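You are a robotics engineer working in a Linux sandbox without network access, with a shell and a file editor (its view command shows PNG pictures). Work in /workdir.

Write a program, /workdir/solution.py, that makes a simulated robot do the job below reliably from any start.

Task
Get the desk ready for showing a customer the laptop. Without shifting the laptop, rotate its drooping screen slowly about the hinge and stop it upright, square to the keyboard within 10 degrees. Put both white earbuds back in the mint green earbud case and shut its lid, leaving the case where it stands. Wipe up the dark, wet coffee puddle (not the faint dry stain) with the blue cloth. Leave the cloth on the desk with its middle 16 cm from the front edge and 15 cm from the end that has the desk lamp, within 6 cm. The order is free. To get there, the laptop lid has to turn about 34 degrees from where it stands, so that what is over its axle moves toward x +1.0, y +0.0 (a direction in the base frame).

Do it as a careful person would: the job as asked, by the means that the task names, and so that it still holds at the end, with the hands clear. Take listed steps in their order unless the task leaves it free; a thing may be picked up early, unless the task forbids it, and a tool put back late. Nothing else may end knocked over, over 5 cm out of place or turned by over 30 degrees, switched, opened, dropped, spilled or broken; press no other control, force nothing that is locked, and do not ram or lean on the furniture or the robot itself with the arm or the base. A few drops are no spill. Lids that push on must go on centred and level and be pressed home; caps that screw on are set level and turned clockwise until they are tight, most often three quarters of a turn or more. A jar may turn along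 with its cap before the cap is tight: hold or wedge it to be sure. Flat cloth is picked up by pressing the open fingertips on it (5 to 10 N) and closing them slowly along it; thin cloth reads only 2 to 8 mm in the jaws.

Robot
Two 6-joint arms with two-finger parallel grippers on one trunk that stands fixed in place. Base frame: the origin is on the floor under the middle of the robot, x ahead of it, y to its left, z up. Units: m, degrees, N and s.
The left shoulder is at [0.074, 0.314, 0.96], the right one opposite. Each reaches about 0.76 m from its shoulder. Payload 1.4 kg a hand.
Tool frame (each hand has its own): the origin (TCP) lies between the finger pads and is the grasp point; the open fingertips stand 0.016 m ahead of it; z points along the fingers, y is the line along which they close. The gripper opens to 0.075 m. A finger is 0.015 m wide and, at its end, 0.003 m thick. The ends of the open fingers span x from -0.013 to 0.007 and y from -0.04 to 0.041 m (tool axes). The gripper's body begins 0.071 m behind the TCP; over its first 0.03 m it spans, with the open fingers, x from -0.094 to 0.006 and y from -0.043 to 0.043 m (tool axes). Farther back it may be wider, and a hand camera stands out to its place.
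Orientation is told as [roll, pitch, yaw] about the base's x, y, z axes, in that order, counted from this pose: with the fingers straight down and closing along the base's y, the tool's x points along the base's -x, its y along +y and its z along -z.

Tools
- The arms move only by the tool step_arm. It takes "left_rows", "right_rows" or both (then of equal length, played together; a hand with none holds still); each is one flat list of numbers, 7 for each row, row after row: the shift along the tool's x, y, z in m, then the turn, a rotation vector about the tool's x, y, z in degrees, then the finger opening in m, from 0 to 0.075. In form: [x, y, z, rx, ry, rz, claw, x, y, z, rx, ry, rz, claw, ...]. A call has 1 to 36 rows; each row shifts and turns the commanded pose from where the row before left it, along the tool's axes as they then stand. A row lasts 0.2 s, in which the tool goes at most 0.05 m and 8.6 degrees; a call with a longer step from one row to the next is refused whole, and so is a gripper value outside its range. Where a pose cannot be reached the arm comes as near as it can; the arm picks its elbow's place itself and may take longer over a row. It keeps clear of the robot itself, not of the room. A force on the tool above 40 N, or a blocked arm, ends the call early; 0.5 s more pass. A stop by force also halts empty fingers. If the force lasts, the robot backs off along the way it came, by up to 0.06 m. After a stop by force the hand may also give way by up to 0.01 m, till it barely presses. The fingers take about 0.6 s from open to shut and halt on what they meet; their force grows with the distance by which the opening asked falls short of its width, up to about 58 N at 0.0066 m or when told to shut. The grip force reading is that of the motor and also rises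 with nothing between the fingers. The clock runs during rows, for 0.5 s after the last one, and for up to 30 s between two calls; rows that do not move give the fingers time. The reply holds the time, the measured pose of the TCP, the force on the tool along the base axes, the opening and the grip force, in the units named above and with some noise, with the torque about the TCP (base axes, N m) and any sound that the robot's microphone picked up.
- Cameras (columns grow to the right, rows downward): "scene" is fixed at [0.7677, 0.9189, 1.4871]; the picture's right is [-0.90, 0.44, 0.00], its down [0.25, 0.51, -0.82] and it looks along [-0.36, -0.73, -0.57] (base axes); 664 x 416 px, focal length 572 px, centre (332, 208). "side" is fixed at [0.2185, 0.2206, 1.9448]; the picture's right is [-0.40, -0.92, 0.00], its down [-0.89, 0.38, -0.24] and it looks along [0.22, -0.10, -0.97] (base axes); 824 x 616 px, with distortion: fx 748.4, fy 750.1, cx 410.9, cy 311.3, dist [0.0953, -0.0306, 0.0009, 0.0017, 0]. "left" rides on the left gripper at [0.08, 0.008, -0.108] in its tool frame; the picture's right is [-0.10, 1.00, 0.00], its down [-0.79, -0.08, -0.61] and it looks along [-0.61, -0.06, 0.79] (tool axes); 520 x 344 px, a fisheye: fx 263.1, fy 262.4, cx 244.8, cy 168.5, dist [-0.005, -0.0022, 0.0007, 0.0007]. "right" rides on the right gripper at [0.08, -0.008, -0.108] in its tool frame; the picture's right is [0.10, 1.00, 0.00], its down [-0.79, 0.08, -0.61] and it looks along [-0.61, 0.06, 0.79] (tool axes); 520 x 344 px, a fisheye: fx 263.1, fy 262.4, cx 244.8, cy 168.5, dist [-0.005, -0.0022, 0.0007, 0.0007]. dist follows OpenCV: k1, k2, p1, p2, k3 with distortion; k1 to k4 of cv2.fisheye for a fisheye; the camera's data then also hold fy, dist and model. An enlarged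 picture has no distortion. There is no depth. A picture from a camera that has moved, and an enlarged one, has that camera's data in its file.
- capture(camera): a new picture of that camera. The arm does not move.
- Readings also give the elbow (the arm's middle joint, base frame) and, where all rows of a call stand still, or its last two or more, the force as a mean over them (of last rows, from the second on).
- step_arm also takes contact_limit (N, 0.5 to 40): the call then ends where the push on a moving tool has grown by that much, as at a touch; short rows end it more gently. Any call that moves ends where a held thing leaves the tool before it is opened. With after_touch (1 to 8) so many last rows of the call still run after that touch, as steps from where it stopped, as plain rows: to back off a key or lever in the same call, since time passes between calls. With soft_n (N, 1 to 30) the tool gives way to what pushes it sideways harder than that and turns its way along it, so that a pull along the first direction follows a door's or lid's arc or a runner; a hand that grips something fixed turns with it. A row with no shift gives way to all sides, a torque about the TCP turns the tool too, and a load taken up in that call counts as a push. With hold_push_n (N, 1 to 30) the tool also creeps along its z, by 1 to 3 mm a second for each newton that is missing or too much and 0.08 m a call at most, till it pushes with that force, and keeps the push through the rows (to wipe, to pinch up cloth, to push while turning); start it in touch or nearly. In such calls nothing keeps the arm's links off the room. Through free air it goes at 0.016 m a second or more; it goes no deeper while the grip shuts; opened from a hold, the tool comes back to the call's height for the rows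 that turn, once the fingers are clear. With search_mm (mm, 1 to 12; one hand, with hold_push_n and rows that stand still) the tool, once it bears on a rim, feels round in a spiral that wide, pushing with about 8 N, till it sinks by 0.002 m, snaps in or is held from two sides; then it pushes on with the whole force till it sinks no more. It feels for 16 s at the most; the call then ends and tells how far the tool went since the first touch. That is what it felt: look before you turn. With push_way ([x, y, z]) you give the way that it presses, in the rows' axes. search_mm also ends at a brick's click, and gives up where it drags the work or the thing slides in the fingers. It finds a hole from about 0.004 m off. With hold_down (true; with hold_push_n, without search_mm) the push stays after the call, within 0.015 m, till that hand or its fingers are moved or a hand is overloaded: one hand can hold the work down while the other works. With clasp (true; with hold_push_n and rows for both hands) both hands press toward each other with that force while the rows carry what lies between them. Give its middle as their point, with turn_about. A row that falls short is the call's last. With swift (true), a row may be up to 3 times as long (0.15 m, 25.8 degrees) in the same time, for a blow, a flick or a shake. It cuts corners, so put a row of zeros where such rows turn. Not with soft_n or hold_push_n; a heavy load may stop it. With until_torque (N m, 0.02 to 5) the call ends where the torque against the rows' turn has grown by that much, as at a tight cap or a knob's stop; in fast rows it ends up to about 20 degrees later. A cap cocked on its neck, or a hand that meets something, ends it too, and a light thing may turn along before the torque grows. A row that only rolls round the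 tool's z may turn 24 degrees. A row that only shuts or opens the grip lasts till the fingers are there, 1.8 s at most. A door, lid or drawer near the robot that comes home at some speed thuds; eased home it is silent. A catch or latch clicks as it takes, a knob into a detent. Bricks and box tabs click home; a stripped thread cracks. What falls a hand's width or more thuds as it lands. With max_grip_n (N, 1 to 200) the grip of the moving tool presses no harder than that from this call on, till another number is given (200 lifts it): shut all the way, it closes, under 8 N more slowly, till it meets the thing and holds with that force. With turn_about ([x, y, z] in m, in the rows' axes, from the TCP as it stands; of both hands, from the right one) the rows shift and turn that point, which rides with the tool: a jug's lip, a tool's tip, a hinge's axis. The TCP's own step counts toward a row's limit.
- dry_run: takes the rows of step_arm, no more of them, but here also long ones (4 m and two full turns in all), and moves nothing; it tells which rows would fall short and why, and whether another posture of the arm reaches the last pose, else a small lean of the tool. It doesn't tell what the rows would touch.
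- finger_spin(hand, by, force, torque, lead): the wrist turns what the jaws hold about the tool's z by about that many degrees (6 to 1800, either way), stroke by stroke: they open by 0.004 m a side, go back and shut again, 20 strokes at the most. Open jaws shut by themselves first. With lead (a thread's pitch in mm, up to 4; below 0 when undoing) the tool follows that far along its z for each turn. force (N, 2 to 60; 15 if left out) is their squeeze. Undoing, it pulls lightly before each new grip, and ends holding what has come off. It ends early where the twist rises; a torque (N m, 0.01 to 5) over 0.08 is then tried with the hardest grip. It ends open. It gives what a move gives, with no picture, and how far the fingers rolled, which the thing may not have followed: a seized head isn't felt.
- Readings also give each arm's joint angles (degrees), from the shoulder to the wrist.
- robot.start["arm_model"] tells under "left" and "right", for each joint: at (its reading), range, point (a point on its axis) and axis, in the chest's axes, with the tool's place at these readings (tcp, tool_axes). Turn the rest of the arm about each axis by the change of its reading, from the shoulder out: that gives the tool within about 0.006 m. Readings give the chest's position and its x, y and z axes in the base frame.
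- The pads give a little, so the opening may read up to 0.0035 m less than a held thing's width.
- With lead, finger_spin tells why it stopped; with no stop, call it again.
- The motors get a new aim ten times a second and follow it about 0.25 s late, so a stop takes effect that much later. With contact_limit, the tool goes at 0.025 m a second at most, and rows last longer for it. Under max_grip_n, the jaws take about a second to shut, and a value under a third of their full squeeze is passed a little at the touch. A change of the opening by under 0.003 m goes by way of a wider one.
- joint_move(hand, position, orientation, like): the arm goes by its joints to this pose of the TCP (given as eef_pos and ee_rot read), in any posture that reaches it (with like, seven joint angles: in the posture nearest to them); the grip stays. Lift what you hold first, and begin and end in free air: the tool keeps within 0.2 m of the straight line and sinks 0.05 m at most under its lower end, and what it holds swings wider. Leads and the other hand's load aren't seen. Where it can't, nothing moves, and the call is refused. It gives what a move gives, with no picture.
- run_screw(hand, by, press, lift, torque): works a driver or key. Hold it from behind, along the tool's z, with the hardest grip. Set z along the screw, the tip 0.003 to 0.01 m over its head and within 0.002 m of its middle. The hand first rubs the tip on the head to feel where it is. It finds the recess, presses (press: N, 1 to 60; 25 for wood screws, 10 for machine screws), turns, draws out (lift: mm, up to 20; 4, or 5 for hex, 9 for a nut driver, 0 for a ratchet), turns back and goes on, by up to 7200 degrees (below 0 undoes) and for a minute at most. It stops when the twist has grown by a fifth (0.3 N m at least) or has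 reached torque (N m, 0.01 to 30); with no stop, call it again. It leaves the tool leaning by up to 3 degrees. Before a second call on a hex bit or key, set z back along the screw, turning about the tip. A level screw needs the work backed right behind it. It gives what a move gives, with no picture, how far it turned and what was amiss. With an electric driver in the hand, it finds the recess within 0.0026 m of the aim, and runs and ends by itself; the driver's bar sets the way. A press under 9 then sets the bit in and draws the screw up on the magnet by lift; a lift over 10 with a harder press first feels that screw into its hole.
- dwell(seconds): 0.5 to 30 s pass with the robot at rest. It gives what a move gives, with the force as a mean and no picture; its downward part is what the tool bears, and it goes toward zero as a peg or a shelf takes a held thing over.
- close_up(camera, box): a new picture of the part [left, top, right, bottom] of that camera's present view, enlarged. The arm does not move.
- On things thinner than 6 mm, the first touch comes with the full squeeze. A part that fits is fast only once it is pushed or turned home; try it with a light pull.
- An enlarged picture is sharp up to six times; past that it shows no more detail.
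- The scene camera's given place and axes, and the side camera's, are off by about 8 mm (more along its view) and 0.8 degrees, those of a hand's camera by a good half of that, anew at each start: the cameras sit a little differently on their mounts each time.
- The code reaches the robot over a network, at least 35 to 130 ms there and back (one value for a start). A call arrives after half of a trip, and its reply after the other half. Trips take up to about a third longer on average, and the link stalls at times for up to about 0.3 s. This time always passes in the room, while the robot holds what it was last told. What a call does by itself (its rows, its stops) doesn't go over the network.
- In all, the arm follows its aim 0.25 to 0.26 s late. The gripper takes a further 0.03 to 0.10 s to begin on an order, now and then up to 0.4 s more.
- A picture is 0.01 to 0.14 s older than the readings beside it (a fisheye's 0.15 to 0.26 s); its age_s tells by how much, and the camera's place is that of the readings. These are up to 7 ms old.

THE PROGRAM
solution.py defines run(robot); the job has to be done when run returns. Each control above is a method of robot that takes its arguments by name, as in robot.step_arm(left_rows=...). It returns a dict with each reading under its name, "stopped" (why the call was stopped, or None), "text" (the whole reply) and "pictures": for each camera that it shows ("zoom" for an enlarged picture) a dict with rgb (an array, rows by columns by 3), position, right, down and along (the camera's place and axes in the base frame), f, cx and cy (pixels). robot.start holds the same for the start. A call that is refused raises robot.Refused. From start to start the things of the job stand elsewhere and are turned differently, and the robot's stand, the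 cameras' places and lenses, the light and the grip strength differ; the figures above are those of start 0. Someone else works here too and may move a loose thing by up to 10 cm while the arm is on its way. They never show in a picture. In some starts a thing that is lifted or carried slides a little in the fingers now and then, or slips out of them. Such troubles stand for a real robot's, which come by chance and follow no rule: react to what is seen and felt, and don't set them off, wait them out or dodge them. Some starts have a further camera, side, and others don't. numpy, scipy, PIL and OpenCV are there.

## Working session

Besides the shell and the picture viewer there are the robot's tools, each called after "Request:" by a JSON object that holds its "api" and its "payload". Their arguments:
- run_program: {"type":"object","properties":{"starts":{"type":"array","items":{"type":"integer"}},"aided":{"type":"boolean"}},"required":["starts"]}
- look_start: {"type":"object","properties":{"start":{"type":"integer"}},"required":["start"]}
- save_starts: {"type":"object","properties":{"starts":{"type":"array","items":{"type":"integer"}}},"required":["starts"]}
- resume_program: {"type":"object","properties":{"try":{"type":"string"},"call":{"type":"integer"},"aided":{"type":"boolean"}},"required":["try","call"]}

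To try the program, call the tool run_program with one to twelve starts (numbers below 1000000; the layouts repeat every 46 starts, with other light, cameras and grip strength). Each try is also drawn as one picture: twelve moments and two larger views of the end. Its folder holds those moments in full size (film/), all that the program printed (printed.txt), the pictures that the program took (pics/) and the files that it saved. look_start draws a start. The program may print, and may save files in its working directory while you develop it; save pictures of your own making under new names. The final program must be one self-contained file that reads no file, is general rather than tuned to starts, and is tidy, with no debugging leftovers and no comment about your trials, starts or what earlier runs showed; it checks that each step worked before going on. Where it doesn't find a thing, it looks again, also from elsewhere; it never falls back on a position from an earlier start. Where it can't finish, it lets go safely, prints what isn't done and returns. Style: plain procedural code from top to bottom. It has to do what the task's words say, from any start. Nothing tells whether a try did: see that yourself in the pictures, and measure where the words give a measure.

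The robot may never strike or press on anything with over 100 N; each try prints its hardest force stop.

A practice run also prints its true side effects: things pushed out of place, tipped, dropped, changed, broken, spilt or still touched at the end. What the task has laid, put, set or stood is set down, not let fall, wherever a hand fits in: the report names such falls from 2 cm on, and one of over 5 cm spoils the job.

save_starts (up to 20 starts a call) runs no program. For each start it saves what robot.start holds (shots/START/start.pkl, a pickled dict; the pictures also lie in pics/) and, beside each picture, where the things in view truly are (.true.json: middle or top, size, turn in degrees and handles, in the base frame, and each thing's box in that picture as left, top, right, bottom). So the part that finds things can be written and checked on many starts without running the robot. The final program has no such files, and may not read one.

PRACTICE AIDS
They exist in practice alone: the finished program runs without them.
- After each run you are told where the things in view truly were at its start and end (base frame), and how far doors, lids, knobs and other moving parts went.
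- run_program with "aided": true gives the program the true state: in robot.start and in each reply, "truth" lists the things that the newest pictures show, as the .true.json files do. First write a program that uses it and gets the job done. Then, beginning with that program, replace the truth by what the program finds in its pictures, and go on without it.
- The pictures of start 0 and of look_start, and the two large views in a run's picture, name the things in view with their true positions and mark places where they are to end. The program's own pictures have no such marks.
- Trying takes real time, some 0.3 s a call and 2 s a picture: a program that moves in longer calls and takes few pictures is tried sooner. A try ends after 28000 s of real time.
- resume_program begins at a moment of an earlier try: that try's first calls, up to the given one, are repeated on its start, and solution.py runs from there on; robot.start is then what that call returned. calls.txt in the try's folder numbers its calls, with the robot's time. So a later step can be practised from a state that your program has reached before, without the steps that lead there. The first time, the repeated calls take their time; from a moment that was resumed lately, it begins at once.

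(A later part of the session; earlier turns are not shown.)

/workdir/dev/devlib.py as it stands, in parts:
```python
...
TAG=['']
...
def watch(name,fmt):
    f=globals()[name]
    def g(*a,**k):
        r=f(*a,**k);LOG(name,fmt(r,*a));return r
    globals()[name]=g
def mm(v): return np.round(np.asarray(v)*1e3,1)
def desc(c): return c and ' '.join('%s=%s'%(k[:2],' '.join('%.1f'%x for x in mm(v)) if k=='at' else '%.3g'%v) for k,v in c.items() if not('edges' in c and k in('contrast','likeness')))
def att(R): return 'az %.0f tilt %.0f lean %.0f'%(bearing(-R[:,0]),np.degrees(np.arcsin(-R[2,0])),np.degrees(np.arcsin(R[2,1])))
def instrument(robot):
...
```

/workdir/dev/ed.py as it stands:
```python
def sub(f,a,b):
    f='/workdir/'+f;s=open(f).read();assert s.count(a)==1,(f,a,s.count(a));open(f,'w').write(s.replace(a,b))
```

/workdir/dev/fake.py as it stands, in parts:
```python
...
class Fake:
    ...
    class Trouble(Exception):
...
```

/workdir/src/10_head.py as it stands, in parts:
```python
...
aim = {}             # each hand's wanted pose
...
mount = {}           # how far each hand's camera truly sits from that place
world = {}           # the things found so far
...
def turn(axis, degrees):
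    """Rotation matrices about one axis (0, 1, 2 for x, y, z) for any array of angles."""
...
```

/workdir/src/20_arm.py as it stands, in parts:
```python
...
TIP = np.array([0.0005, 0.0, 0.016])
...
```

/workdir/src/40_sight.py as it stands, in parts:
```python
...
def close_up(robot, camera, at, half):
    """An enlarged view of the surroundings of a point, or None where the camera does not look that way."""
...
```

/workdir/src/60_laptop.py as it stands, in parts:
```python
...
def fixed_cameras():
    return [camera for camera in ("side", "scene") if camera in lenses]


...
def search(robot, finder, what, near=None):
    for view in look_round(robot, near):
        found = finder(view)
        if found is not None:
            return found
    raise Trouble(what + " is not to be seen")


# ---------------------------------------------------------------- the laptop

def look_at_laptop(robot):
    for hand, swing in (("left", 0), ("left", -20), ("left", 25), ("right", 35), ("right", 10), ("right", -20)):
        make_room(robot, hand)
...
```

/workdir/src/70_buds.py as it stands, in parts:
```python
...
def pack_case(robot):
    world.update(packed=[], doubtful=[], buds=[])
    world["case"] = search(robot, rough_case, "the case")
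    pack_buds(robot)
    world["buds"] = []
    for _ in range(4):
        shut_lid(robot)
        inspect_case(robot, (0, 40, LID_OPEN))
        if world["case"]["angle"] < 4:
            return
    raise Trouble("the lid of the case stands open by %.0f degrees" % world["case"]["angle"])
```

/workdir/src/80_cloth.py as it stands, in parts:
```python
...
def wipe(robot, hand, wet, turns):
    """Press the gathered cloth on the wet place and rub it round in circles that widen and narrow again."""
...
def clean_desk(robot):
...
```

```bash
cd /workdir && cat src/80_cloth.py src/90_run.py; cat dev/devlib.py dev/build.sh dev/e_b.py dev/e_c.py dev/fake.py dev/ed.py dev/show.py
```

```text
# ---------------------------------------------------------------- the cloth and the puddle

CLOTH_GOAL = (0.16, 0.15)
CARRY_Z, WAD_Z = DESK_Z + 0.17, DESK_Z + 0.02
WAD_HALF, WAD_AHEAD, WIPE_RADIUS = np.array([0.085, 0.05]), 0.015, 0.035


def plan_cloth_pose(hand, places, costs, opening, leans, sweep=None):
    """The cost and the pose of the best way to bring the fingertips straight down to one of some places. With sweep,
    they hold the cloth, whose middle is to come there and to move that far all round without meeting the case."""
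    index, swing, tilt, lean = grid(range(len(places)), np.arange(-90, 91, 15), np.arange(-18, 43, 6), leans)
    place, cost = places[index.astype(int)], costs[index.astype(int)]
    outward = bearing(place - SHOULDER[hand])
    R = attitude(outward + swing, tilt, lean)
    p = place - apply(R, TIP)
    cost = cost + (swing / 45) ** 2 + ((tilt - 25) / 20) ** 2 + (lean / 10) ** 2
    if sweep is not None:
        p -= WAD_AHEAD * heading(outward + swing)
    if sweep is not None and "case" in world:
        beyond = np.abs(apply(turn(2, -outward - swing), world["case"]["at"] - place))[:, :2] - WAD_HALF
        cost += (np.maximum(sweep + 0.045 - np.linalg.norm(np.maximum(beyond, 0), axis=1), 0) / 0.007) ** 2
    around = [p + (sweep or 0) * heading(outward + a) for a in (90, 270, 180, 0)]
    points = np.array([around[2], p * [1, 1, 0] + CARRY_Z * UP, *around])
    cost, k = best_pose(hand, points, R, cost, opening, ("desk",))
    return cost, p[k], R[k]


def plan_pinch(hand, cloth):
    off = np.arange(0, 0.031, 0.005)
    middle = at_height(cloth.mean(0), DESK_Z + 0.008)
    return plan_cloth_pose(hand, middle - off[:, None] * heading(bearing(middle - SHOULDER[hand])), (off / 0.015) ** 2, OPEN, [0])


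def plan_wipe(hand, wet):
    return plan_cloth_pose(hand, at_height(wet.mean(0), WAD_Z)[None], np.zeros(1), 0.01, np.arange(-24, 25, 12), WIPE_RADIUS)


def plan_laying(hand):
    """As near to the cloth's place as the hand gets, with room left round the case."""
    inward, leftward = grid(np.arange(-0.02, 0.041, 0.02), np.r_[-0.035, -0.02:0.041:0.02, 0.1, 0.16])
    places = np.array([at_height(on_desk(CLOTH_GOAL[0] + x, CLOTH_GOAL[1] + y), WAD_Z) for x, y in zip(inward, leftward)])
    return plan_cloth_pose(hand, places, np.minimum(np.hypot(inward, leftward) / 0.015, 4 + 10 * leftward) ** 2, 0.06, [-12, 0, 12], 0)


def plan_drag(hand, cloth):
    """The cost, the pose and the stroke of the best way to pull a far cloth nearer with the closed fingertips."""
    middle = cloth.mean(0)
    outward = bearing(middle - SHOULDER[hand])
    slant, length = grid(np.arange(-30, 31, 10), np.arange(0.03, 0.121, 0.01))
    strokes = -length[:, None] * heading((outward + world["desk"]["yaw"]) / 2 + slant)
    left = np.linalg.norm((middle + strokes - SHOULDER[hand])[:, :2], axis=1)
    cost = (length / 0.06) ** 2 + (slant / 25) ** 2 + (np.maximum(left - 0.645, 0) / 0.014) ** 2
    if "case" in world:
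        gap = np.linalg.norm((cloth[::7] + strokes[:, None] - world["case"]["at"])[..., :2], axis=-1).min(1)
        cost += (np.maximum(0.05 - gap, 0) / 0.006) ** 2
    stroke, least = strokes[cost.argmin()], cost.min()
    off, swing, tilt, lean = grid(np.arange(0.01, 0.061, 0.005), [-90, -75, -60, 60, 75, 90], np.arange(-20, 31, 10), np.arange(30, 61, 5))
    R = attitude(outward + swing, tilt, -np.sign(swing) * lean)
    p = at_height(middle, DESK_Z + 0.006) - off[:, None] * heading(outward) - apply(R, TIP)
    cost = ((off - 0.025) / 0.015) ** 2 + (lean / 40) ** 2 + (tilt / 30) ** 2
    cost, k = best_pose(hand, np.array([p + stroke, p + 0.05 * UP, p]), R, cost, 0.0, ("desk",), 0.012)
    return least + cost, p[k], R[k], stroke


def come_over_cloth(robot, hand, p, R, opening):
    """Go to a pose over the cloth and look. Returns how far it lies from where it was seen."""
    make_room(robot, hand)
    travel(robot, hand, p, R, opening, room=0.045)
    offset = find_cloth_shift(capture(robot, hand), world["cloth"])
    if offset is None or np.linalg.norm(offset) > 0.04:
        raise Trouble("the cloth is no longer where it was")
    return offset


def drag_cloth(robot, hand):
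    _, p, R, stroke = plan_drag(hand, world["cloth"])
    come_over_cloth(robot, hand, p + 0.05 * UP, R, 0.0)
    slide(robot, hand, p + 0.015 * UP, R, step=0.008)
    p = touch_down(robot, hand, p, R, 4)
    slide(robot, hand, p + stroke, R, step=0.006, rest=2, force=3 * stroke / np.linalg.norm(stroke) - 4 * UP)
    slide(robot, hand, p + stroke + 0.06 * UP, R, step=0.008)


def pinch_cloth(robot, hand, newtons):
    """Press the open fingertips on the cloth, close them slowly, and lift it clear of the desk."""
    p, R = plan_pinch(hand, world["cloth"])[1:]
    offset = come_over_cloth(robot, hand, p + 0.08 * UP, R, OPEN)
    if solve_joints(hand, p + offset, R)[1] > 0:
        p = p + offset
    slide(robot, hand, p + 0.015 * UP, R, step=0.008)
    p = touch_down(robot, hand, p, R, newtons)
    for opening in np.linspace(OPEN, 0, 6)[1:]:
        set_jaws(robot, hand, opening, rows=2, max_grip_n=200)
    holding[hand] = (p + 0.012 * UP, R)
    slide(robot, hand, at_height(p, CARRY_Z), R)
    check_cloth_held(hand)


def check_cloth_held(hand):
    if now[hand + "_gripper_width"] < 0.0015:
        raise Trouble("the cloth is not in the fingers")


def carry_cloth(robot, hand, p, R):
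    travel(robot, hand, at_height(p, CARRY_Z), R, step=0.024, room=0.04)
    check_cloth_held(hand)


def wipe(robot, hand, wet, turns):
    """Press the gathered cloth on the wet place and rub it round in circles that widen and narrow again."""
    cost, p, R = plan_wipe(hand, wet)
    if not np.isfinite(cost):
        raise Trouble("the %s hand does not reach the coffee" % hand)
    carry_cloth(robot, hand, p, R)
    slide(robot, hand, p + 0.015 * UP, R)
    p = touch_down(robot, hand, p, R, 7)
    angles = np.arange(20, 360 * turns + 1, 20)
    share = np.minimum(1, np.minimum(angles / 180, (360 * turns - angles) / 540))[:, None]
    follow(robot, hand, p + WIPE_RADIUS * share * heading(angles), [R] * len(angles), 3 * share * heading(angles + 90) - 7 * UP)
    slide(robot, hand, at_height(p, CARRY_Z), R)


def look_for_coffee(robot, view):
    """What is left of the puddle, from an enlarged picture where that takes in all of its place."""
    closer = close_up(robot, view["camera"], world["puddle"].mean(0), 0.11)
    wet = closer and find_wet(closer)
    return find_wet(view) if wet is None else wet


def wipe_up(robot, hand, wet):
    """Wipe till no coffee shows, with a look after each round."""
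    for turns in (5, 3, 3, 3):
        wipe(robot, hand, wet, turns)
        carry_cloth(robot, hand, *plan_laying(hand)[1:])
        for camera in fixed_cameras():
            left = look_for_coffee(robot, capture(robot, camera))
            if left is not None:
                wet = left
                break
        if not len(wet):
            return


def lay_cloth(robot, hand):
    cost, p, R = plan_laying(hand)
    if not np.isfinite(cost):
        raise Trouble("the %s hand does not reach the cloth's place" % hand)
    carry_cloth(robot, hand, p, R)
    slide(robot, hand, p + 0.012 * UP, R, step=0.008)
    p = touch_down(robot, hand, p, R, 2)
    set_jaws(robot, hand, 0.06, rows=4)
    del holding[hand]
    slide(robot, hand, p + 0.1 * UP, R, step=0.008)


def use_cloth(robot, wet, newtons):
    """Take the cloth, wipe what is wet and lay it in its place; or, if it lies too far off, pull it nearer."""
    plans = []
    for hand in HANDS:
        later = min(plan_wipe(hand, wet)[0] if len(wet) else 0, 200) + min(plan_laying(hand)[0], 40)
        pinch = plan_pinch(hand, world["cloth"])[0]
        far = not np.isfinite(pinch) and apart(world["cloth"].mean(0), SHOULDER[hand]) > 0.6
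        plans.append((later + (10 + plan_drag(hand, world["cloth"])[0] if far else pinch), far, hand))
    cost, far, hand = min(plans)
    if not np.isfinite(cost):
        raise Trouble("neither hand reaches the cloth")
    if far:
        return drag_cloth(robot, hand)
    pinch_cloth(robot, hand, newtons)
    if len(wet) and np.isfinite(plan_wipe(hand, wet)[0]):
        wipe_up(robot, hand, wet)
    lay_cloth(robot, hand)


def clean_desk(robot):
    wet, reason, newtons = world["puddle"], None, 7
    for _ in range(8):
        try:
            use_cloth(robot, wet, newtons)
        except Trouble as trouble:
            reason, newtons = trouble, min(newtons + 1.5, 10)
            let_go(robot)
        world["cloth"] = search(robot, find_cloth, "the cloth")
        wet = search(robot, lambda view: look_for_coffee(robot, view), "the puddle's place", world["puddle"].mean(0))
        off = apart(world["cloth"].mean(0), on_desk(*CLOTH_GOAL))
        if not len(wet) and off < 0.045:
            return
    raise Trouble("%.0f cm2 of coffee show and the cloth lies %.0f cm off its place (%s)" % (0.04 * len(wet), 100 * off, reason))


# ---------------------------------------------------------------- the job

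def find_cloth_and_puddle(robot):
    world["puddle"] = search(robot, find_puddle, "the puddle")
    world["cloth"] = search(robot, find_cloth, "the cloth")


def clear_hands(robot):
    let_go(robot)
    for hand in HANDS:
        park(robot, hand)


def attempt(robot, step, what):
    """Do a step and return whether it was finished; if not, tell what is not done."""
    try:
        step(robot)
        return True
    except (Trouble, robot.Refused) as trouble:
        print("Not done: %s (%s)." % (what, trouble))
        return False


def run(robot):
    if not attempt(robot, get_ready, "the whole job"):
        return
    cleaning = "wiping up the puddle and putting the cloth by"
    for step, what in ((raise_screen, "setting the laptop's screen upright"), (find_cloth_and_puddle, cleaning),
                       (pack_case, "putting the earbuds away in their shut case"), (clean_desk, cleaning)):
        if not attempt(robot, step, what) and not attempt(robot, let_go, "letting go"):
            return
    attempt(robot, clear_hands, "taking the hands clear of the desk")

# ---------------------------------------------------------------- DEV
import pickle, time
np.set_printoptions(precision=4,suppress=True,linewidth=200)
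def truth_of(reply):
    th={'buds':[]}
    for t in reply.get('truth',[]):
        k=t['name']
        if k=='white earbud': th['buds'].append(t)
        elif k=='mint earbud case' and 'top' in t: th['slot']=t
        else: th[k]=t
    return th
def true_world(th):
    w={}
    if 'laptop lid' in th:
        l=th['laptop lid'];w['laptop']=dict(at=np.array(l['pivot']),yaw=np.degrees(np.arctan2(-l['axis'][0],l['axis'][1])),angle=l['now'])
    if 'mint earbud case lid' in th:
        c=th['mint earbud case lid'];yaw=np.degrees(np.arctan2(-c['axis'][0],c['axis'][1]))
        w['case']=dict(at=np.array(c['pivot'])-0.026*heading(yaw),yaw=yaw,angle=c['now'])
    w['buds']=[dict(at=at_height(b['centre'],BUD_Z)-0.008*heading(b['yaw']-90),yaw=b['yaw']-90) for b in th['buds']]
    if 'desk front corner' in th:
        c=th['desk front corner'];yaw=c['yaw']+90
        w['desk']=dict(at=np.array(c['top'])+turn(2,yaw)@[-0.14,-0.27,0],yaw=yaw)
    return w
def begin(robot):
    now.update(robot.start)
    for h in HANDS: aim[h]=sent[h]=measured(h);jaws[h]=0.075 if now[h+'_gripper_width']>0.07 else now[h+'_gripper_width']
def say(tag,h):
    p,R=measured(h)
    print(f"{tag}: t={now['t']} p={p} e={(p-aim[h][0])*1000} F={now[h+'_contact_force']} w={now[h+'_gripper_width']} gf={now[h+'_grip_force']} stop={now['stopped']}",*[l for l in now['text'].split('\n') if 'sound' in l or 'heard' in l or 'microphone' in l])
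def dproj(c,P):
    d=np.asarray(P)-c['position'];X=np.array([d@c['right'],d@c['down'],d@c['along']])
    if c.get('model')=='fisheye':
        r=np.hypot(X[0],X[1]);return c['f']*X[:2]/r*np.arctan2(r,X[2])+[c['cx'],c['cy']]
    return c['f']*X[:2]/X[2]+[c['cx'],c['cy']]
FIX={}
def peek(robot,cam,P,half=0.15):
    if cam in HANDS or cam not in FIX: FIX[cam]=robot.start['pictures'].get(cam) if cam not in HANDS else None
    if FIX[cam] is None: FIX[cam]=robot.capture(camera=cam)['pictures'][cam]
    c=FIX[cam];u,v=dproj(c,P);H,W=c['rgb'].shape[:2]
    hh=min(half*c['f']/np.linalg.norm(P-c['position']),H/2-1);hw=min(hh*W/H,W/2-1) if cam not in HANDS else hh
    u=np.clip(u,hw,W-hw);v=np.clip(v,hh,H-hh)
    return robot.close_up(camera=cam,box=[int(u-hw),int(v-hh),int(u+hw),int(v+hh)])
def note_cameras(pictures):
    lenses.update(pictures)
    for h in HANDS:
        p,R=measured(h);c=pictures[h]
        camera_in_hand[h]=(R.T@(c['position']-p),R.T@np.column_stack([c[k] for k in('right','down','along')]))
REC=[]
def record(robot):
    """keep every picture with the state at that time"""
    import copy
    class Rec:
        start=robot.start;Refused=robot.Refused
        def __getattr__(s,k):
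            f=getattr(robot,k)
            def g(**kw):
                r=f(**kw)
                if r.get('pictures'):
                    REC.append(1);pickle.dump(dict(reply=r,now={k:v for k,v in now.items() if k!='pictures'},kw=kw,world=copy.deepcopy(world),mount=dict(mount),cih=dict(camera_in_hand),aim=dict(aim),tag=TAG[0],holding=dict(holding)),open('rec%03d.pkl'%len(REC),'wb'))
                return r
            return g
    pickle.dump(robot.start,open('start.pkl','wb'))
    return Rec()
TAG=['']

T0=[0]
def trace_calls(*names):
    """log entry and exit of the named functions"""
    for n in names:
        def wrapf(f,n=n):
            def g(*a,**k):
                old=TAG[0];TAG[0]=n
                try: return f(*a,**k)
                except Trouble as e:
                    if not hasattr(e,'told'): LOG('TROUBLE in',old,n,':',e);e.told=1
                    raise
                finally: TAG[0]=old
            return g
        globals()[n]=wrapf(globals()[n])
def LOG(*a):
    with open('log.txt','a') as f: print('%.0f'%now.get('t',0),'#%d'%len(REC),*a,file=f)
def watch(name,fmt):
    f=globals()[name]
    def g(*a,**k):
        r=f(*a,**k);LOG(name,fmt(r,*a));return r
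    globals()[name]=g
def mm(v): return np.round(np.asarray(v)*1e3,1)
def desc(c): return c and ' '.join('%s=%s'%(k[:2],' '.join('%.1f'%x for x in mm(v)) if k=='at' else '%.3g'%v) for k,v in c.items() if not('edges' in c and k in('contrast','likeness')))
def att(R): return 'az %.0f tilt %.0f lean %.0f'%(bearing(-R[:,0]),np.degrees(np.arcsin(-R[2,0])),np.degrees(np.arcsin(R[2,1])))
def instrument(robot):
    trace_calls(*[n for n in 'look_at_laptop turn_screen see_case inspect_case see_bud see_bud_between_fingers pick_bud drop_in_case hand_over loose_buds pack_bud shut_lid search travel send fetch_cloth pinch_cloth drag_cloth wipe lay_cloth'.split() if n in globals()])
    watch('look_at_laptop',lambda r,*a:desc(r))
    watch('see_case',lambda r,ro,h,*a:'%s %s %s err %s'%(bool(r),h[0],desc(world['case']),mm(measured(h)[0]-aim[h][0])))
    watch('see_bud',lambda r,ro,h,*a:'%s %s %s'%(r,h[0],desc(world['buds'][0])))
    watch('see_bud_between_fingers',lambda r,ro,h,*a:'%s miss %s'%(mm(world['buds'][0]['at']),mm((world['buds'][0]['at']-measured(h)[0])@measured(h)[1]-grip_point(measured(h)[1]))))
    watch('loose_buds',lambda r,*a:r and [desc(b) for b in r])
    watch('look_into_case',lambda r,*a:[(mm((b['at']-world['case']['at'])@turn(2,world['case']['yaw']))[:2].tolist(),round(float(wrap(b['yaw']-world['case']['yaw']))),round(float(b['edges']),2)) for b in r])
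    watch('pick_bud',lambda r,ro,h,*a:'%s %s head %s stem %s w %s'%(h,att(aim[h][1]),mm(r[0]),r[1].round(2),now[h+'_gripper_width']))
    watch('drop_in_case',lambda r,ro,h,*a:'%s %s body %s'%(h,att(aim[h][1]),mm(world['packed'][-1][[0,-1],:2]).tolist()))
    watch('settle',lambda r,ro,h,*a:'%s %s %s'%(TAG[0],att(aim[h][1]),mm(measured(h)[0]-aim[h][0])))
    if 'wipe' in globals():
        D=lambda p:mm((p-world['desk']['at'])@turn(2,world['desk']['yaw']))[:2]
        watch('touch_down',lambda r,ro,h,p,R,n:'%s %s want %s err %s F %s'%(TAG[0],h[0],mm(p),mm(measured(h)[0]-p),now[h+'_contact_force']))
        watch('come_over_cloth',lambda r,ro,h,*a:'%s %s'%(h,mm(r)))
        watch('find_cloth',lambda r,v:r is not None and '%s %s area %.0f'%(v['camera'],D(r.mean(0)),len(r)*.09))
        watch('find_puddle',lambda r,v:r is not None and '%s %s area %.0f'%(v['camera'],D(r.mean(0)),len(r)*.04))
        watch('look_for_coffee',lambda r,ro,v:r is not None and '%s %s area %.1f'%(v['camera'],len(r) and D(r.mean(0)),len(r)*.04))
        watch('pinch_cloth',lambda r,ro,h,*a:'%s w %s'%(h,now[h+'_gripper_width']))
    s0=send
    def s1(*a,**k):
        try: s0(*a,**k)
        finally:
            for l in now['text'].split('\n'):
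                if 'heard' in l: LOG(l)
    globals()['send']=s1
    return record(robot)
#!/bin/bash
# build.sh [exp file]: library + dev helpers + experiment, or the final program
cd /workdir
if [ -n "$1" ]; then cat src/*.py dev/devlib.py "$1" > solution.py; python3 dev/names.py; else cat src/*.py > solution.py; python3 dev/names.py all; fi
python3 -m py_compile solution.py && wc -l solution.py
def run(robot):
    robot=instrument(robot)
    get_ready(robot);LOG(desc(world['desk']),mm(mount['left']),mm(mount['right']))
    world['laptop']=look_at_laptop(robot)
    find_cloth_and_puddle(robot)
    try: pack_case(robot)
    except Trouble as e: print(e)
    clear_hands(robot)
    close_up(robot,'side',world['case']['at'],0.06)
def run(robot):
    robot=instrument(robot)
    get_ready(robot);LOG(desc(world['desk']))
    world['laptop']=look_at_laptop(robot)
    find_cloth_and_puddle(robot)
    world['case']=search(robot,rough_case,'case')
    td=touch_down
    def td2(robot,h,p,R,n):
        r=td(robot,h,p,R,n);close_up(robot,'scene',p+0.02*UP,0.12);return r
    globals()['touch_down']=td2
    cc=check_cloth_held
    def cc2(h):
        if TAG[0]=='pinch_cloth': close_up(robot,'scene',aim[h][0]-0.06*UP,0.15)
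        cc(h)
    globals()['check_cloth_held']=cc2
    try: clean_desk(robot)
    except Trouble as e: print(e)
    clear_hands(robot)
# kinematic stand-in: exact motion, vision replaced by truth. usage: fake.py [-v] layouts...
from off import *
import copy,time
class Fake:
    class Refused(Exception): pass
    def __init__(s,n):
        s.n=n;s.start=start(n);s.th=truth(n);s.W=S.true_world(s.th);s.t=0;s.pose={};s.w={h:0.075 for h in S.HANDS};s.held={};s.worst=(1,'');s.slack=(99,'');s.ev=[]
        D=s.W['desk'];s.desk=lambda x,y,z=0:D['at']+S.turn(2,D['yaw'])@[x,y,z]
        g=np.arange(-0.075,0.075,0.003);s.cloth=S.level_points(s.desk(.38,.335),D['yaw']+10,g,g,0.758).reshape(-1,3)
        P=S.level_points(s.desk(.105,.53),D['yaw'],np.arange(-.05,.05,.002),np.arange(-.05,.05,.002)).reshape(-1,3)
        s.puddle=P[np.linalg.norm(P-P.mean(0),axis=1)<0.045];s.wet=2
    def step_arm(s,left_rows=None,right_rows=None,**k):
        h='left' if left_rows else 'right';rows=np.array(left_rows or right_rows).reshape(-1,7);p,R=s.pose[h];P=[];Rs=[]
        assert len(rows)<=36
        for r in rows:
            assert np.linalg.norm(r[:3])<=0.05 and np.linalg.norm(r[3:6])<=8.6 and 0<=r[6]<=0.075,r
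            p=p+R@r[:3];R=R@S.Rotation.from_rotvec(r[3:6],degrees=True).as_matrix();P.append(p);Rs.append(R)
        s.pose[h]=(p,R);s.t+=0.2*len(rows)+0.6;s.w[h]=max(rows[-1,6],s.held.get(h,0))
        out=dict(t=s.t,stopped=None,text='');pa,Ra=S.aim[h]
        out[h+'_eef_pos']=pa;out[h+'_ee_rot']=S.Rotation.from_matrix(Ra@S.attitude(0,0)).as_euler('xyz',degrees=True);out[h+'_gripper_width']=s.w[h]
        return out
def run(n,verbose):
    reset();S.holding.clear();S.pressing.clear();F=Fake(n);W=F.W
    S.begin(F);S.note_cameras(F.start['pictures'])
    for h in S.HANDS: F.pose[h]=S.measured(h)
    orig=dict(S.__dict__)
    def ev(*a): F.ev.append(' '.join(str(x) for x in a))
    def follow(robot,hand,points,axes,force=np.zeros(3),**k):
        P,R=np.array(points),np.array(axes);sl=S.solve_joints(hand,P,R)[1].min();tag=sys._getframe(1).f_code.co_name
        f=sys._getframe(1)
        while f.f_code.co_name in('slide','shift','travel','touch_down','g'): f=f.f_back
        tag+='/'+f.f_code.co_name
        if sl<F.slack[0]: F.slack=(sl,tag)
        saved=dict(S.world);S.world.update({k:W[k] for k in('laptop','case','buds')})
        touch={'turn_screen':('screen',),'pick_bud':('desk',0,1),'drop_in_case':('tub',),'shut_lid':('tub','lid')}.get(f.f_code.co_name,('desk',)) if not tag.startswith('travel') else ()
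        g=S.clearance(hand,P,R,F.w[hand],touch,S.other_arm(hand)).min()
        S.world.clear();S.world.update(saved)
        if g<F.worst[0]: F.worst=(g,tag)
        orig['follow'](robot,hand,points,axes,force,**k)
    S.follow=follow
    S.settle=lambda *a,**k:None
    S.capture=lambda r,c:dict(camera=c);S.close_up=lambda r,c,*a:dict(camera=c)
    S.read_picture=lambda c,p:dict(camera=c);S.find_mount=lambda *a:np.zeros(3);S.find_desk=lambda v:copy.deepcopy(W['desk'])
    S.find_laptop=lambda v:copy.deepcopy(W['laptop'])
    def turn_screen(r,a,b):
        S.world['laptop']=W['laptop'];orig['turn_screen'](r,a,b)
    S.turn_screen=turn_screen
    S.find_case=lambda *a,**k:copy.deepcopy(W['case']);S.find_mint=lambda *a:None
    S.find_buds=lambda v:[dict(b,likeness=.9,contrast=.7) for b in copy.deepcopy(W['buds'])]
    F.inside=[]
    S.range_bud=lambda v,b,pl:b['at'];S.see_bud_between_fingers=lambda *a:None
    S.trace_buds=lambda v,near,reach,in_case=False:copy.deepcopy(F.inside) if in_case else [dict(b,edges=1) for b in copy.deepcopy(W['buds']) if S.apart(b['at'],near)<reach] or [dict(at=near,yaw=0,edges=0)]
    S.find_puddle=lambda v:F.puddle;S.find_cloth=lambda v:F.cloth.copy();S.find_cloth_shift=lambda *a:np.zeros(3)
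    S.find_wet=lambda v:F.puddle if F.wet>0 else F.puddle[:0]
    def set_jaws(robot,h,opening,*a,**k):
        p,R=S.aim[h];who=sys._getframe(1).f_code.co_name
        if opening==0 and who=='pick_bud':
            i=int(np.argmin([S.apart(b['at'],p) for b in W['buds']]));b=W['buds'].pop(i);F.held[h]=0.011;F.bud=(R.T@(b['at']-p),R.T@S.heading(b['yaw']));ev('pick',h[0],S.att(R))
        elif opening==0 and who=='pinch_cloth':
            F.held[h]=0.006;ev('pinch',h[0],S.att(R),'off %.0f'%(1e3*S.apart(p+R@S.TIP,F.cloth.mean(0))))
        elif opening>0.012 and h in F.held:
            if F.held.pop(h)==0.011:
                if who!='drop_in_case': W['buds'].append(dict(at=S.at_height(p+R@F.bud[0],S.BUD_Z),yaw=S.bearing(R@F.bud[1])));ev('RELAY',h[0])
                else: F.inside.append(dict(at=p+R@F.bud[0],yaw=S.bearing(R@F.bud[1]),edges=1));ev('drop',h[0],'swing %.0f'%S.wrap(S.bearing(-R[:,0])-W['case']['yaw']),S.att(R))
            else:
                F.cloth=F.cloth+(p+R@S.TIP+0.015*S.heading(S.bearing(-R[:,0]))-F.cloth.mean(0))*[1,1,0];ev('lay',h[0],S.att(R),'off %.0f'%(1e3*S.apart(F.cloth.mean(0),F.desk(.16,.15))))
        return orig['set_jaws'](robot,h,opening,*a,**k)
    S.set_jaws=set_jaws
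    def shut_lid(r):
        orig['shut_lid'](r);h=min(S.HANDS,key=lambda h:S.apart(S.aim[h][0],W['case']['at']));W['case']['angle']=0;ev('lid',h[0],S.att(S.aim[h][1]))
    S.shut_lid=shut_lid
    def wipe(r,h,wet):
        orig['wipe'](r,h,wet);F.wet-=1
        if F.wet==0: ev('wipe',h[0],S.att(S.aim[h][1]),'cost %.1f'%S.plan_wipe(h,wet)[0])
    S.wipe=wipe
    def drag(r,h):
        c,p,R,st=S.plan_drag(h,S.world['cloth']);orig['drag_cloth'](r,h);ev('DRAG',h[0],S.att(R),'off %.0f len %.0f cost %.1f'%(1e3*S.apart(p+R@S.TIP,F.cloth.mean(0)),1e3*np.linalg.norm(st),c));F.cloth=F.cloth+st
    S.drag_cloth=drag
    class Trouble(Exception):
        def __init__(s,m): super().__init__(m);f=sys._getframe(1);ev('TROUBLE',m,[g.f_code.co_name for g in(f,f.f_back,f.f_back.f_back)])
    S.Trouble=Trouble
    t=time.time();S.run(F);S.__dict__.update(orig)
    flags=[e for e in F.ev if e.split()[0].isupper()]
    print(n,'t %.0f cpu %.0f gap %.0f %s slack %.1f %s'%(F.t,time.time()-t,F.worst[0]*1e3,F.worst[1],*F.slack),*(['\n   '+e for e in F.ev] if verbose else sorted(set(flags))),flush=True)
if __name__=='__main__':
    a=sys.argv[1:];v='-v' in a
    for n in [int(x) for x in a if x!='-v'] or range(46): run(n,v)
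def sub(f,a,b):
    f='/workdir/'+f;s=open(f).read();assert s.count(a)==1,(f,a,s.count(a));open(f,'w').write(s.replace(a,b))
from off import *
# show.py run cols width ids...
ims=[]
for i in sys.argv[4:]:
    v,d=rec(glob.glob(f'/workdir/runs/{sys.argv[1]}*/rec{int(i):03d}.pkl')[0] if '_' not in sys.argv[1] else f'/workdir/runs/{sys.argv[1]}/rec{int(i):03d}.pkl')
    ims.append(label(outline(v['rgb'],v['clear']),f"{i} {v['camera']} {d['tag']}"))
sheet(ims,int(sys.argv[2]),w=int(sys.argv[3]))
```

```bash
cd /workdir && cat > /tmp/e.py <<'EOF'
import sys; sys.path.insert(0,'dev')
from ed import sub
sub('src/90_run.py','''def find_cloth_and_puddle(robot):
    world["puddle"] = search(robot, find_puddle, "the puddle")
    world["cloth"] = search(robot, find_cloth, "the cloth")


''','')
sub('src/90_run.py','''    cleaning = "wiping up the puddle and putting the cloth by"
    for step, what in ((raise_screen, "setting the laptop's screen upright"), (find_cloth_and_puddle, cleaning),
                       (pack_case, "putting the earbuds away in their shut case"), (clean_desk, cleaning)):
''','''    for step, what in ((raise_screen, "setting the laptop's screen upright"),
                       (pack_case, "putting the earbuds away in their shut case"),
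                       (clean_desk, "wiping up the puddle and putting the cloth by")):
''')
sub('src/60_laptop.py','''    raise Trouble(what + " is not to be seen")
''','''    raise Trouble(what + " is not to be seen")


def find_cloth_and_puddle(robot):
    world["puddle"] = search(robot, find_puddle, "the puddle")
    world["cloth"] = search(robot, find_cloth, "the cloth")
''')
sub('src/70_buds.py','''    world.update(packed=[], doubtful=[], buds=[])
''','''    world.update(packed=[], doubtful=[], buds=[])
    find_cloth_and_puddle(robot)
''')
sub('src/80_cloth.py','''def clean_desk(robot):
''','''def clean_desk(robot):
    find_cloth_and_puddle(robot)
''')
sub('dev/fake.py','''    def wipe(r,h,wet):
        orig['wipe'](r,h,wet);''','''    def wipe(r,h,wet,turns):
        orig['wipe'](r,h,wet,turns);''')
EOF
python3 /tmp/e.py
cat > dev/e_f.py <<'EOF'
real_run=run
def run(robot):
    robot=instrument(robot)
    watch('get_ready',lambda r,*a:'%s %s %s'%(desc(world['desk']),mm(mount['left']),mm(mount['right'])))
    watch('lay_cloth',lambda r,ro,h:'%s %s tip %s'%(h,att(aim[h][1]),mm((aim[h][0]+aim[h][1]@TIP-world['desk']['at'])@turn(2,world['desk']['yaw']))[:2]))
    watch('drag_cloth',lambda r,ro,h:'%s %s'%(h,att(aim[h][1])))
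    watch('wipe',lambda r,ro,h,*a:'%s %s'%(h,att(aim[h][1])))
    real_run(robot)
    TAG[0]='end'
    c=fixed_cameras()[0]
    if 'case' in world: close_up(robot,c,world['case']['at'],0.06)
    if 'puddle' in world: close_up(robot,c,world['puddle'].mean(0),0.12)
EOF
dev/build.sh dev/e_f.py && cd dev && timeout 500 python3 fake.py 0 7 29 5 | cut -c1-200; cd ..
```

```text
undefined: []
1777 solution.py
0 t 308 cpu 17 gap 10 slide/drop_in_case slack -1.0 travel/pick_bud DRAG r az -69 tilt -0 lean 45 off 30 len 80 cost 3.3
7 t 285 cpu 13 gap 2 travel/look_at_laptop slack 2.1 travel/park
29 t 251 cpu 11 gap 7 slide/pinch_cloth slack -0.6 travel/pick_bud
5 t 301 cpu 11 gap 12 slide/drop_in_case slack -1.0 travel/overlook DRAG r az -73 tilt -0 lean 40 off 30 len 60 cost 2.4
```

```bash
cd /workdir/dev && timeout 570 python3 fake.py 15 42 10 17 3 1 2 4 6 8 9 11 12 13 14 16 18 19 20 21 22 23 24 25 26 27 28 30 | cut -c1-170
```

```text
15 t 269 cpu 12 gap 2 travel/look_at_laptop slack 2.9 travel/park
42 t 294 cpu 13 gap 0 travel/pick_bud slack 2.9 travel/park
10 t 294 cpu 16 gap 12 slide/drop_in_case slack -1.0 travel/pick_bud
17 t 287 cpu 17 gap 12 slide/drop_in_case slack -0.7 travel/pick_bud
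3 t 297 cpu 11 gap 6 slide/pinch_cloth slack -0.5 travel/pick_bud DRAG r az -73 tilt -0 lean 40 off 30 len 60 cost 2.4
1 t 329 cpu 20 gap 12 slide/drop_in_case slack 0.1 travel/pick_bud DRAG r az -67 tilt -0 lean 35 off 25 len 40 cost 1.2
2 t 309 cpu 15 gap 12 slide/drop_in_case slack -0.9 travel/pick_bud DRAG r az -67 tilt -0 lean 35 off 25 len 40 cost 1.2
4 t 302 cpu 18 gap 12 slide/drop_in_case slack -0.9 travel/pick_bud DRAG r az -67 tilt -0 lean 35 off 25 len 40 cost 1.2
6 t 316 cpu 14 gap 12 slide/drop_in_case slack -1.0 travel/overlook DRAG r az -69 tilt -0 lean 45 off 30 len 80 cost 3.3
8 t 301 cpu 13 gap 12 slide/drop_in_case slack -1.0 travel/overlook DRAG r az -67 tilt -0 lean 35 off 25 len 40 cost 1.2
9 t 304 cpu 12 gap 12 slide/drop_in_case slack -0.7 travel/park DRAG r az -67 tilt -0 lean 35 off 25 len 40 cost 1.2
11 t 279 cpu 12 gap 12 slide/drop_in_case slack -0.9 travel/park
12 t 302 cpu 10 gap 12 slide/drop_in_case slack -0.4 travel/overlook DRAG r az -67 tilt -0 lean 35 off 25 len 40 cost 1.2
13 t 316 cpu 14 gap 8 travel/park slack -0.6 travel/pick_bud DRAG r az -67 tilt -0 lean 35 off 25 len 40 cost 1.2
14 t 309 cpu 13 gap 12 slide/drop_in_case slack -0.0 travel/pick_bud DRAG r az -67 tilt -0 lean 35 off 25 len 40 cost 1.2
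16 t 284 cpu 11 gap 12 slide/drop_in_case slack 5.1 slide/pinch_cloth DRAG r az -67 tilt -0 lean 35 off 25 len 40 cost 1.2
18 t 305 cpu 10 gap 11 slide/drop_in_case slack -0.8 travel/pick_bud DRAG r az 115 tilt -0 lean -55 off 20 len 100 cost 5.0
19 t 325 cpu 16 gap 12 slide/drop_in_case slack -0.2 travel/pick_bud DRAG r az -67 tilt -0 lean 35 off 25 len 40 cost 1.2
20 t 309 cpu 11 gap 11 slide/drop_in_case slack 3.7 slide/pinch_cloth DRAG r az -64 tilt -0 lean 40 off 25 len 60 cost 2.0
21 t 295 cpu 21 gap 9 slide/drop_in_case slack -0.9 travel/drop_in_case DRAG l az -115 tilt -0 lean 35 off 30 len 30 cost 4.3
22 t 300 cpu 19 gap 11 slide/drop_in_case slack -0.7 travel/pick_bud DRAG r az -67 tilt -0 lean 35 off 25 len 40 cost 1.2
23 t 321 cpu 21 gap 12 slide/drop_in_case slack -1.0 travel/pick_bud DRAG r az -67 tilt -0 lean 35 off 25 len 40 cost 1.2
24 t 276 cpu 16 gap 10 travel/get_ready slack -0.3 travel/overlook
25 t 303 cpu 29 gap 12 slide/drop_in_case slack -0.8 travel/park DRAG l az -115 tilt -0 lean 35 off 30 len 50 cost 1.6
26 t 316 cpu 22 gap 7 slide/drop_in_case slack -0.9 travel/pick_bud DRAG r az -67 tilt -0 lean 35 off 25 len 40 cost 1.2
27 t 315 cpu 27 gap 11 slide/drop_in_case slack -0.9 travel/pick_bud DRAG l az 67 tilt -0 lean -50 off 25 len 90 cost 4.0
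28 t 274 cpu 22 gap 6 slide/drop_in_case slack 0.3 travel/come_over_cloth
30 t 288 cpu 15 gap 12 slide/drop_in_case slack 5.1 slide/pinch_cloth DRAG r az -67 tilt -0 lean 35 off 25 len 40 cost 1.2
```

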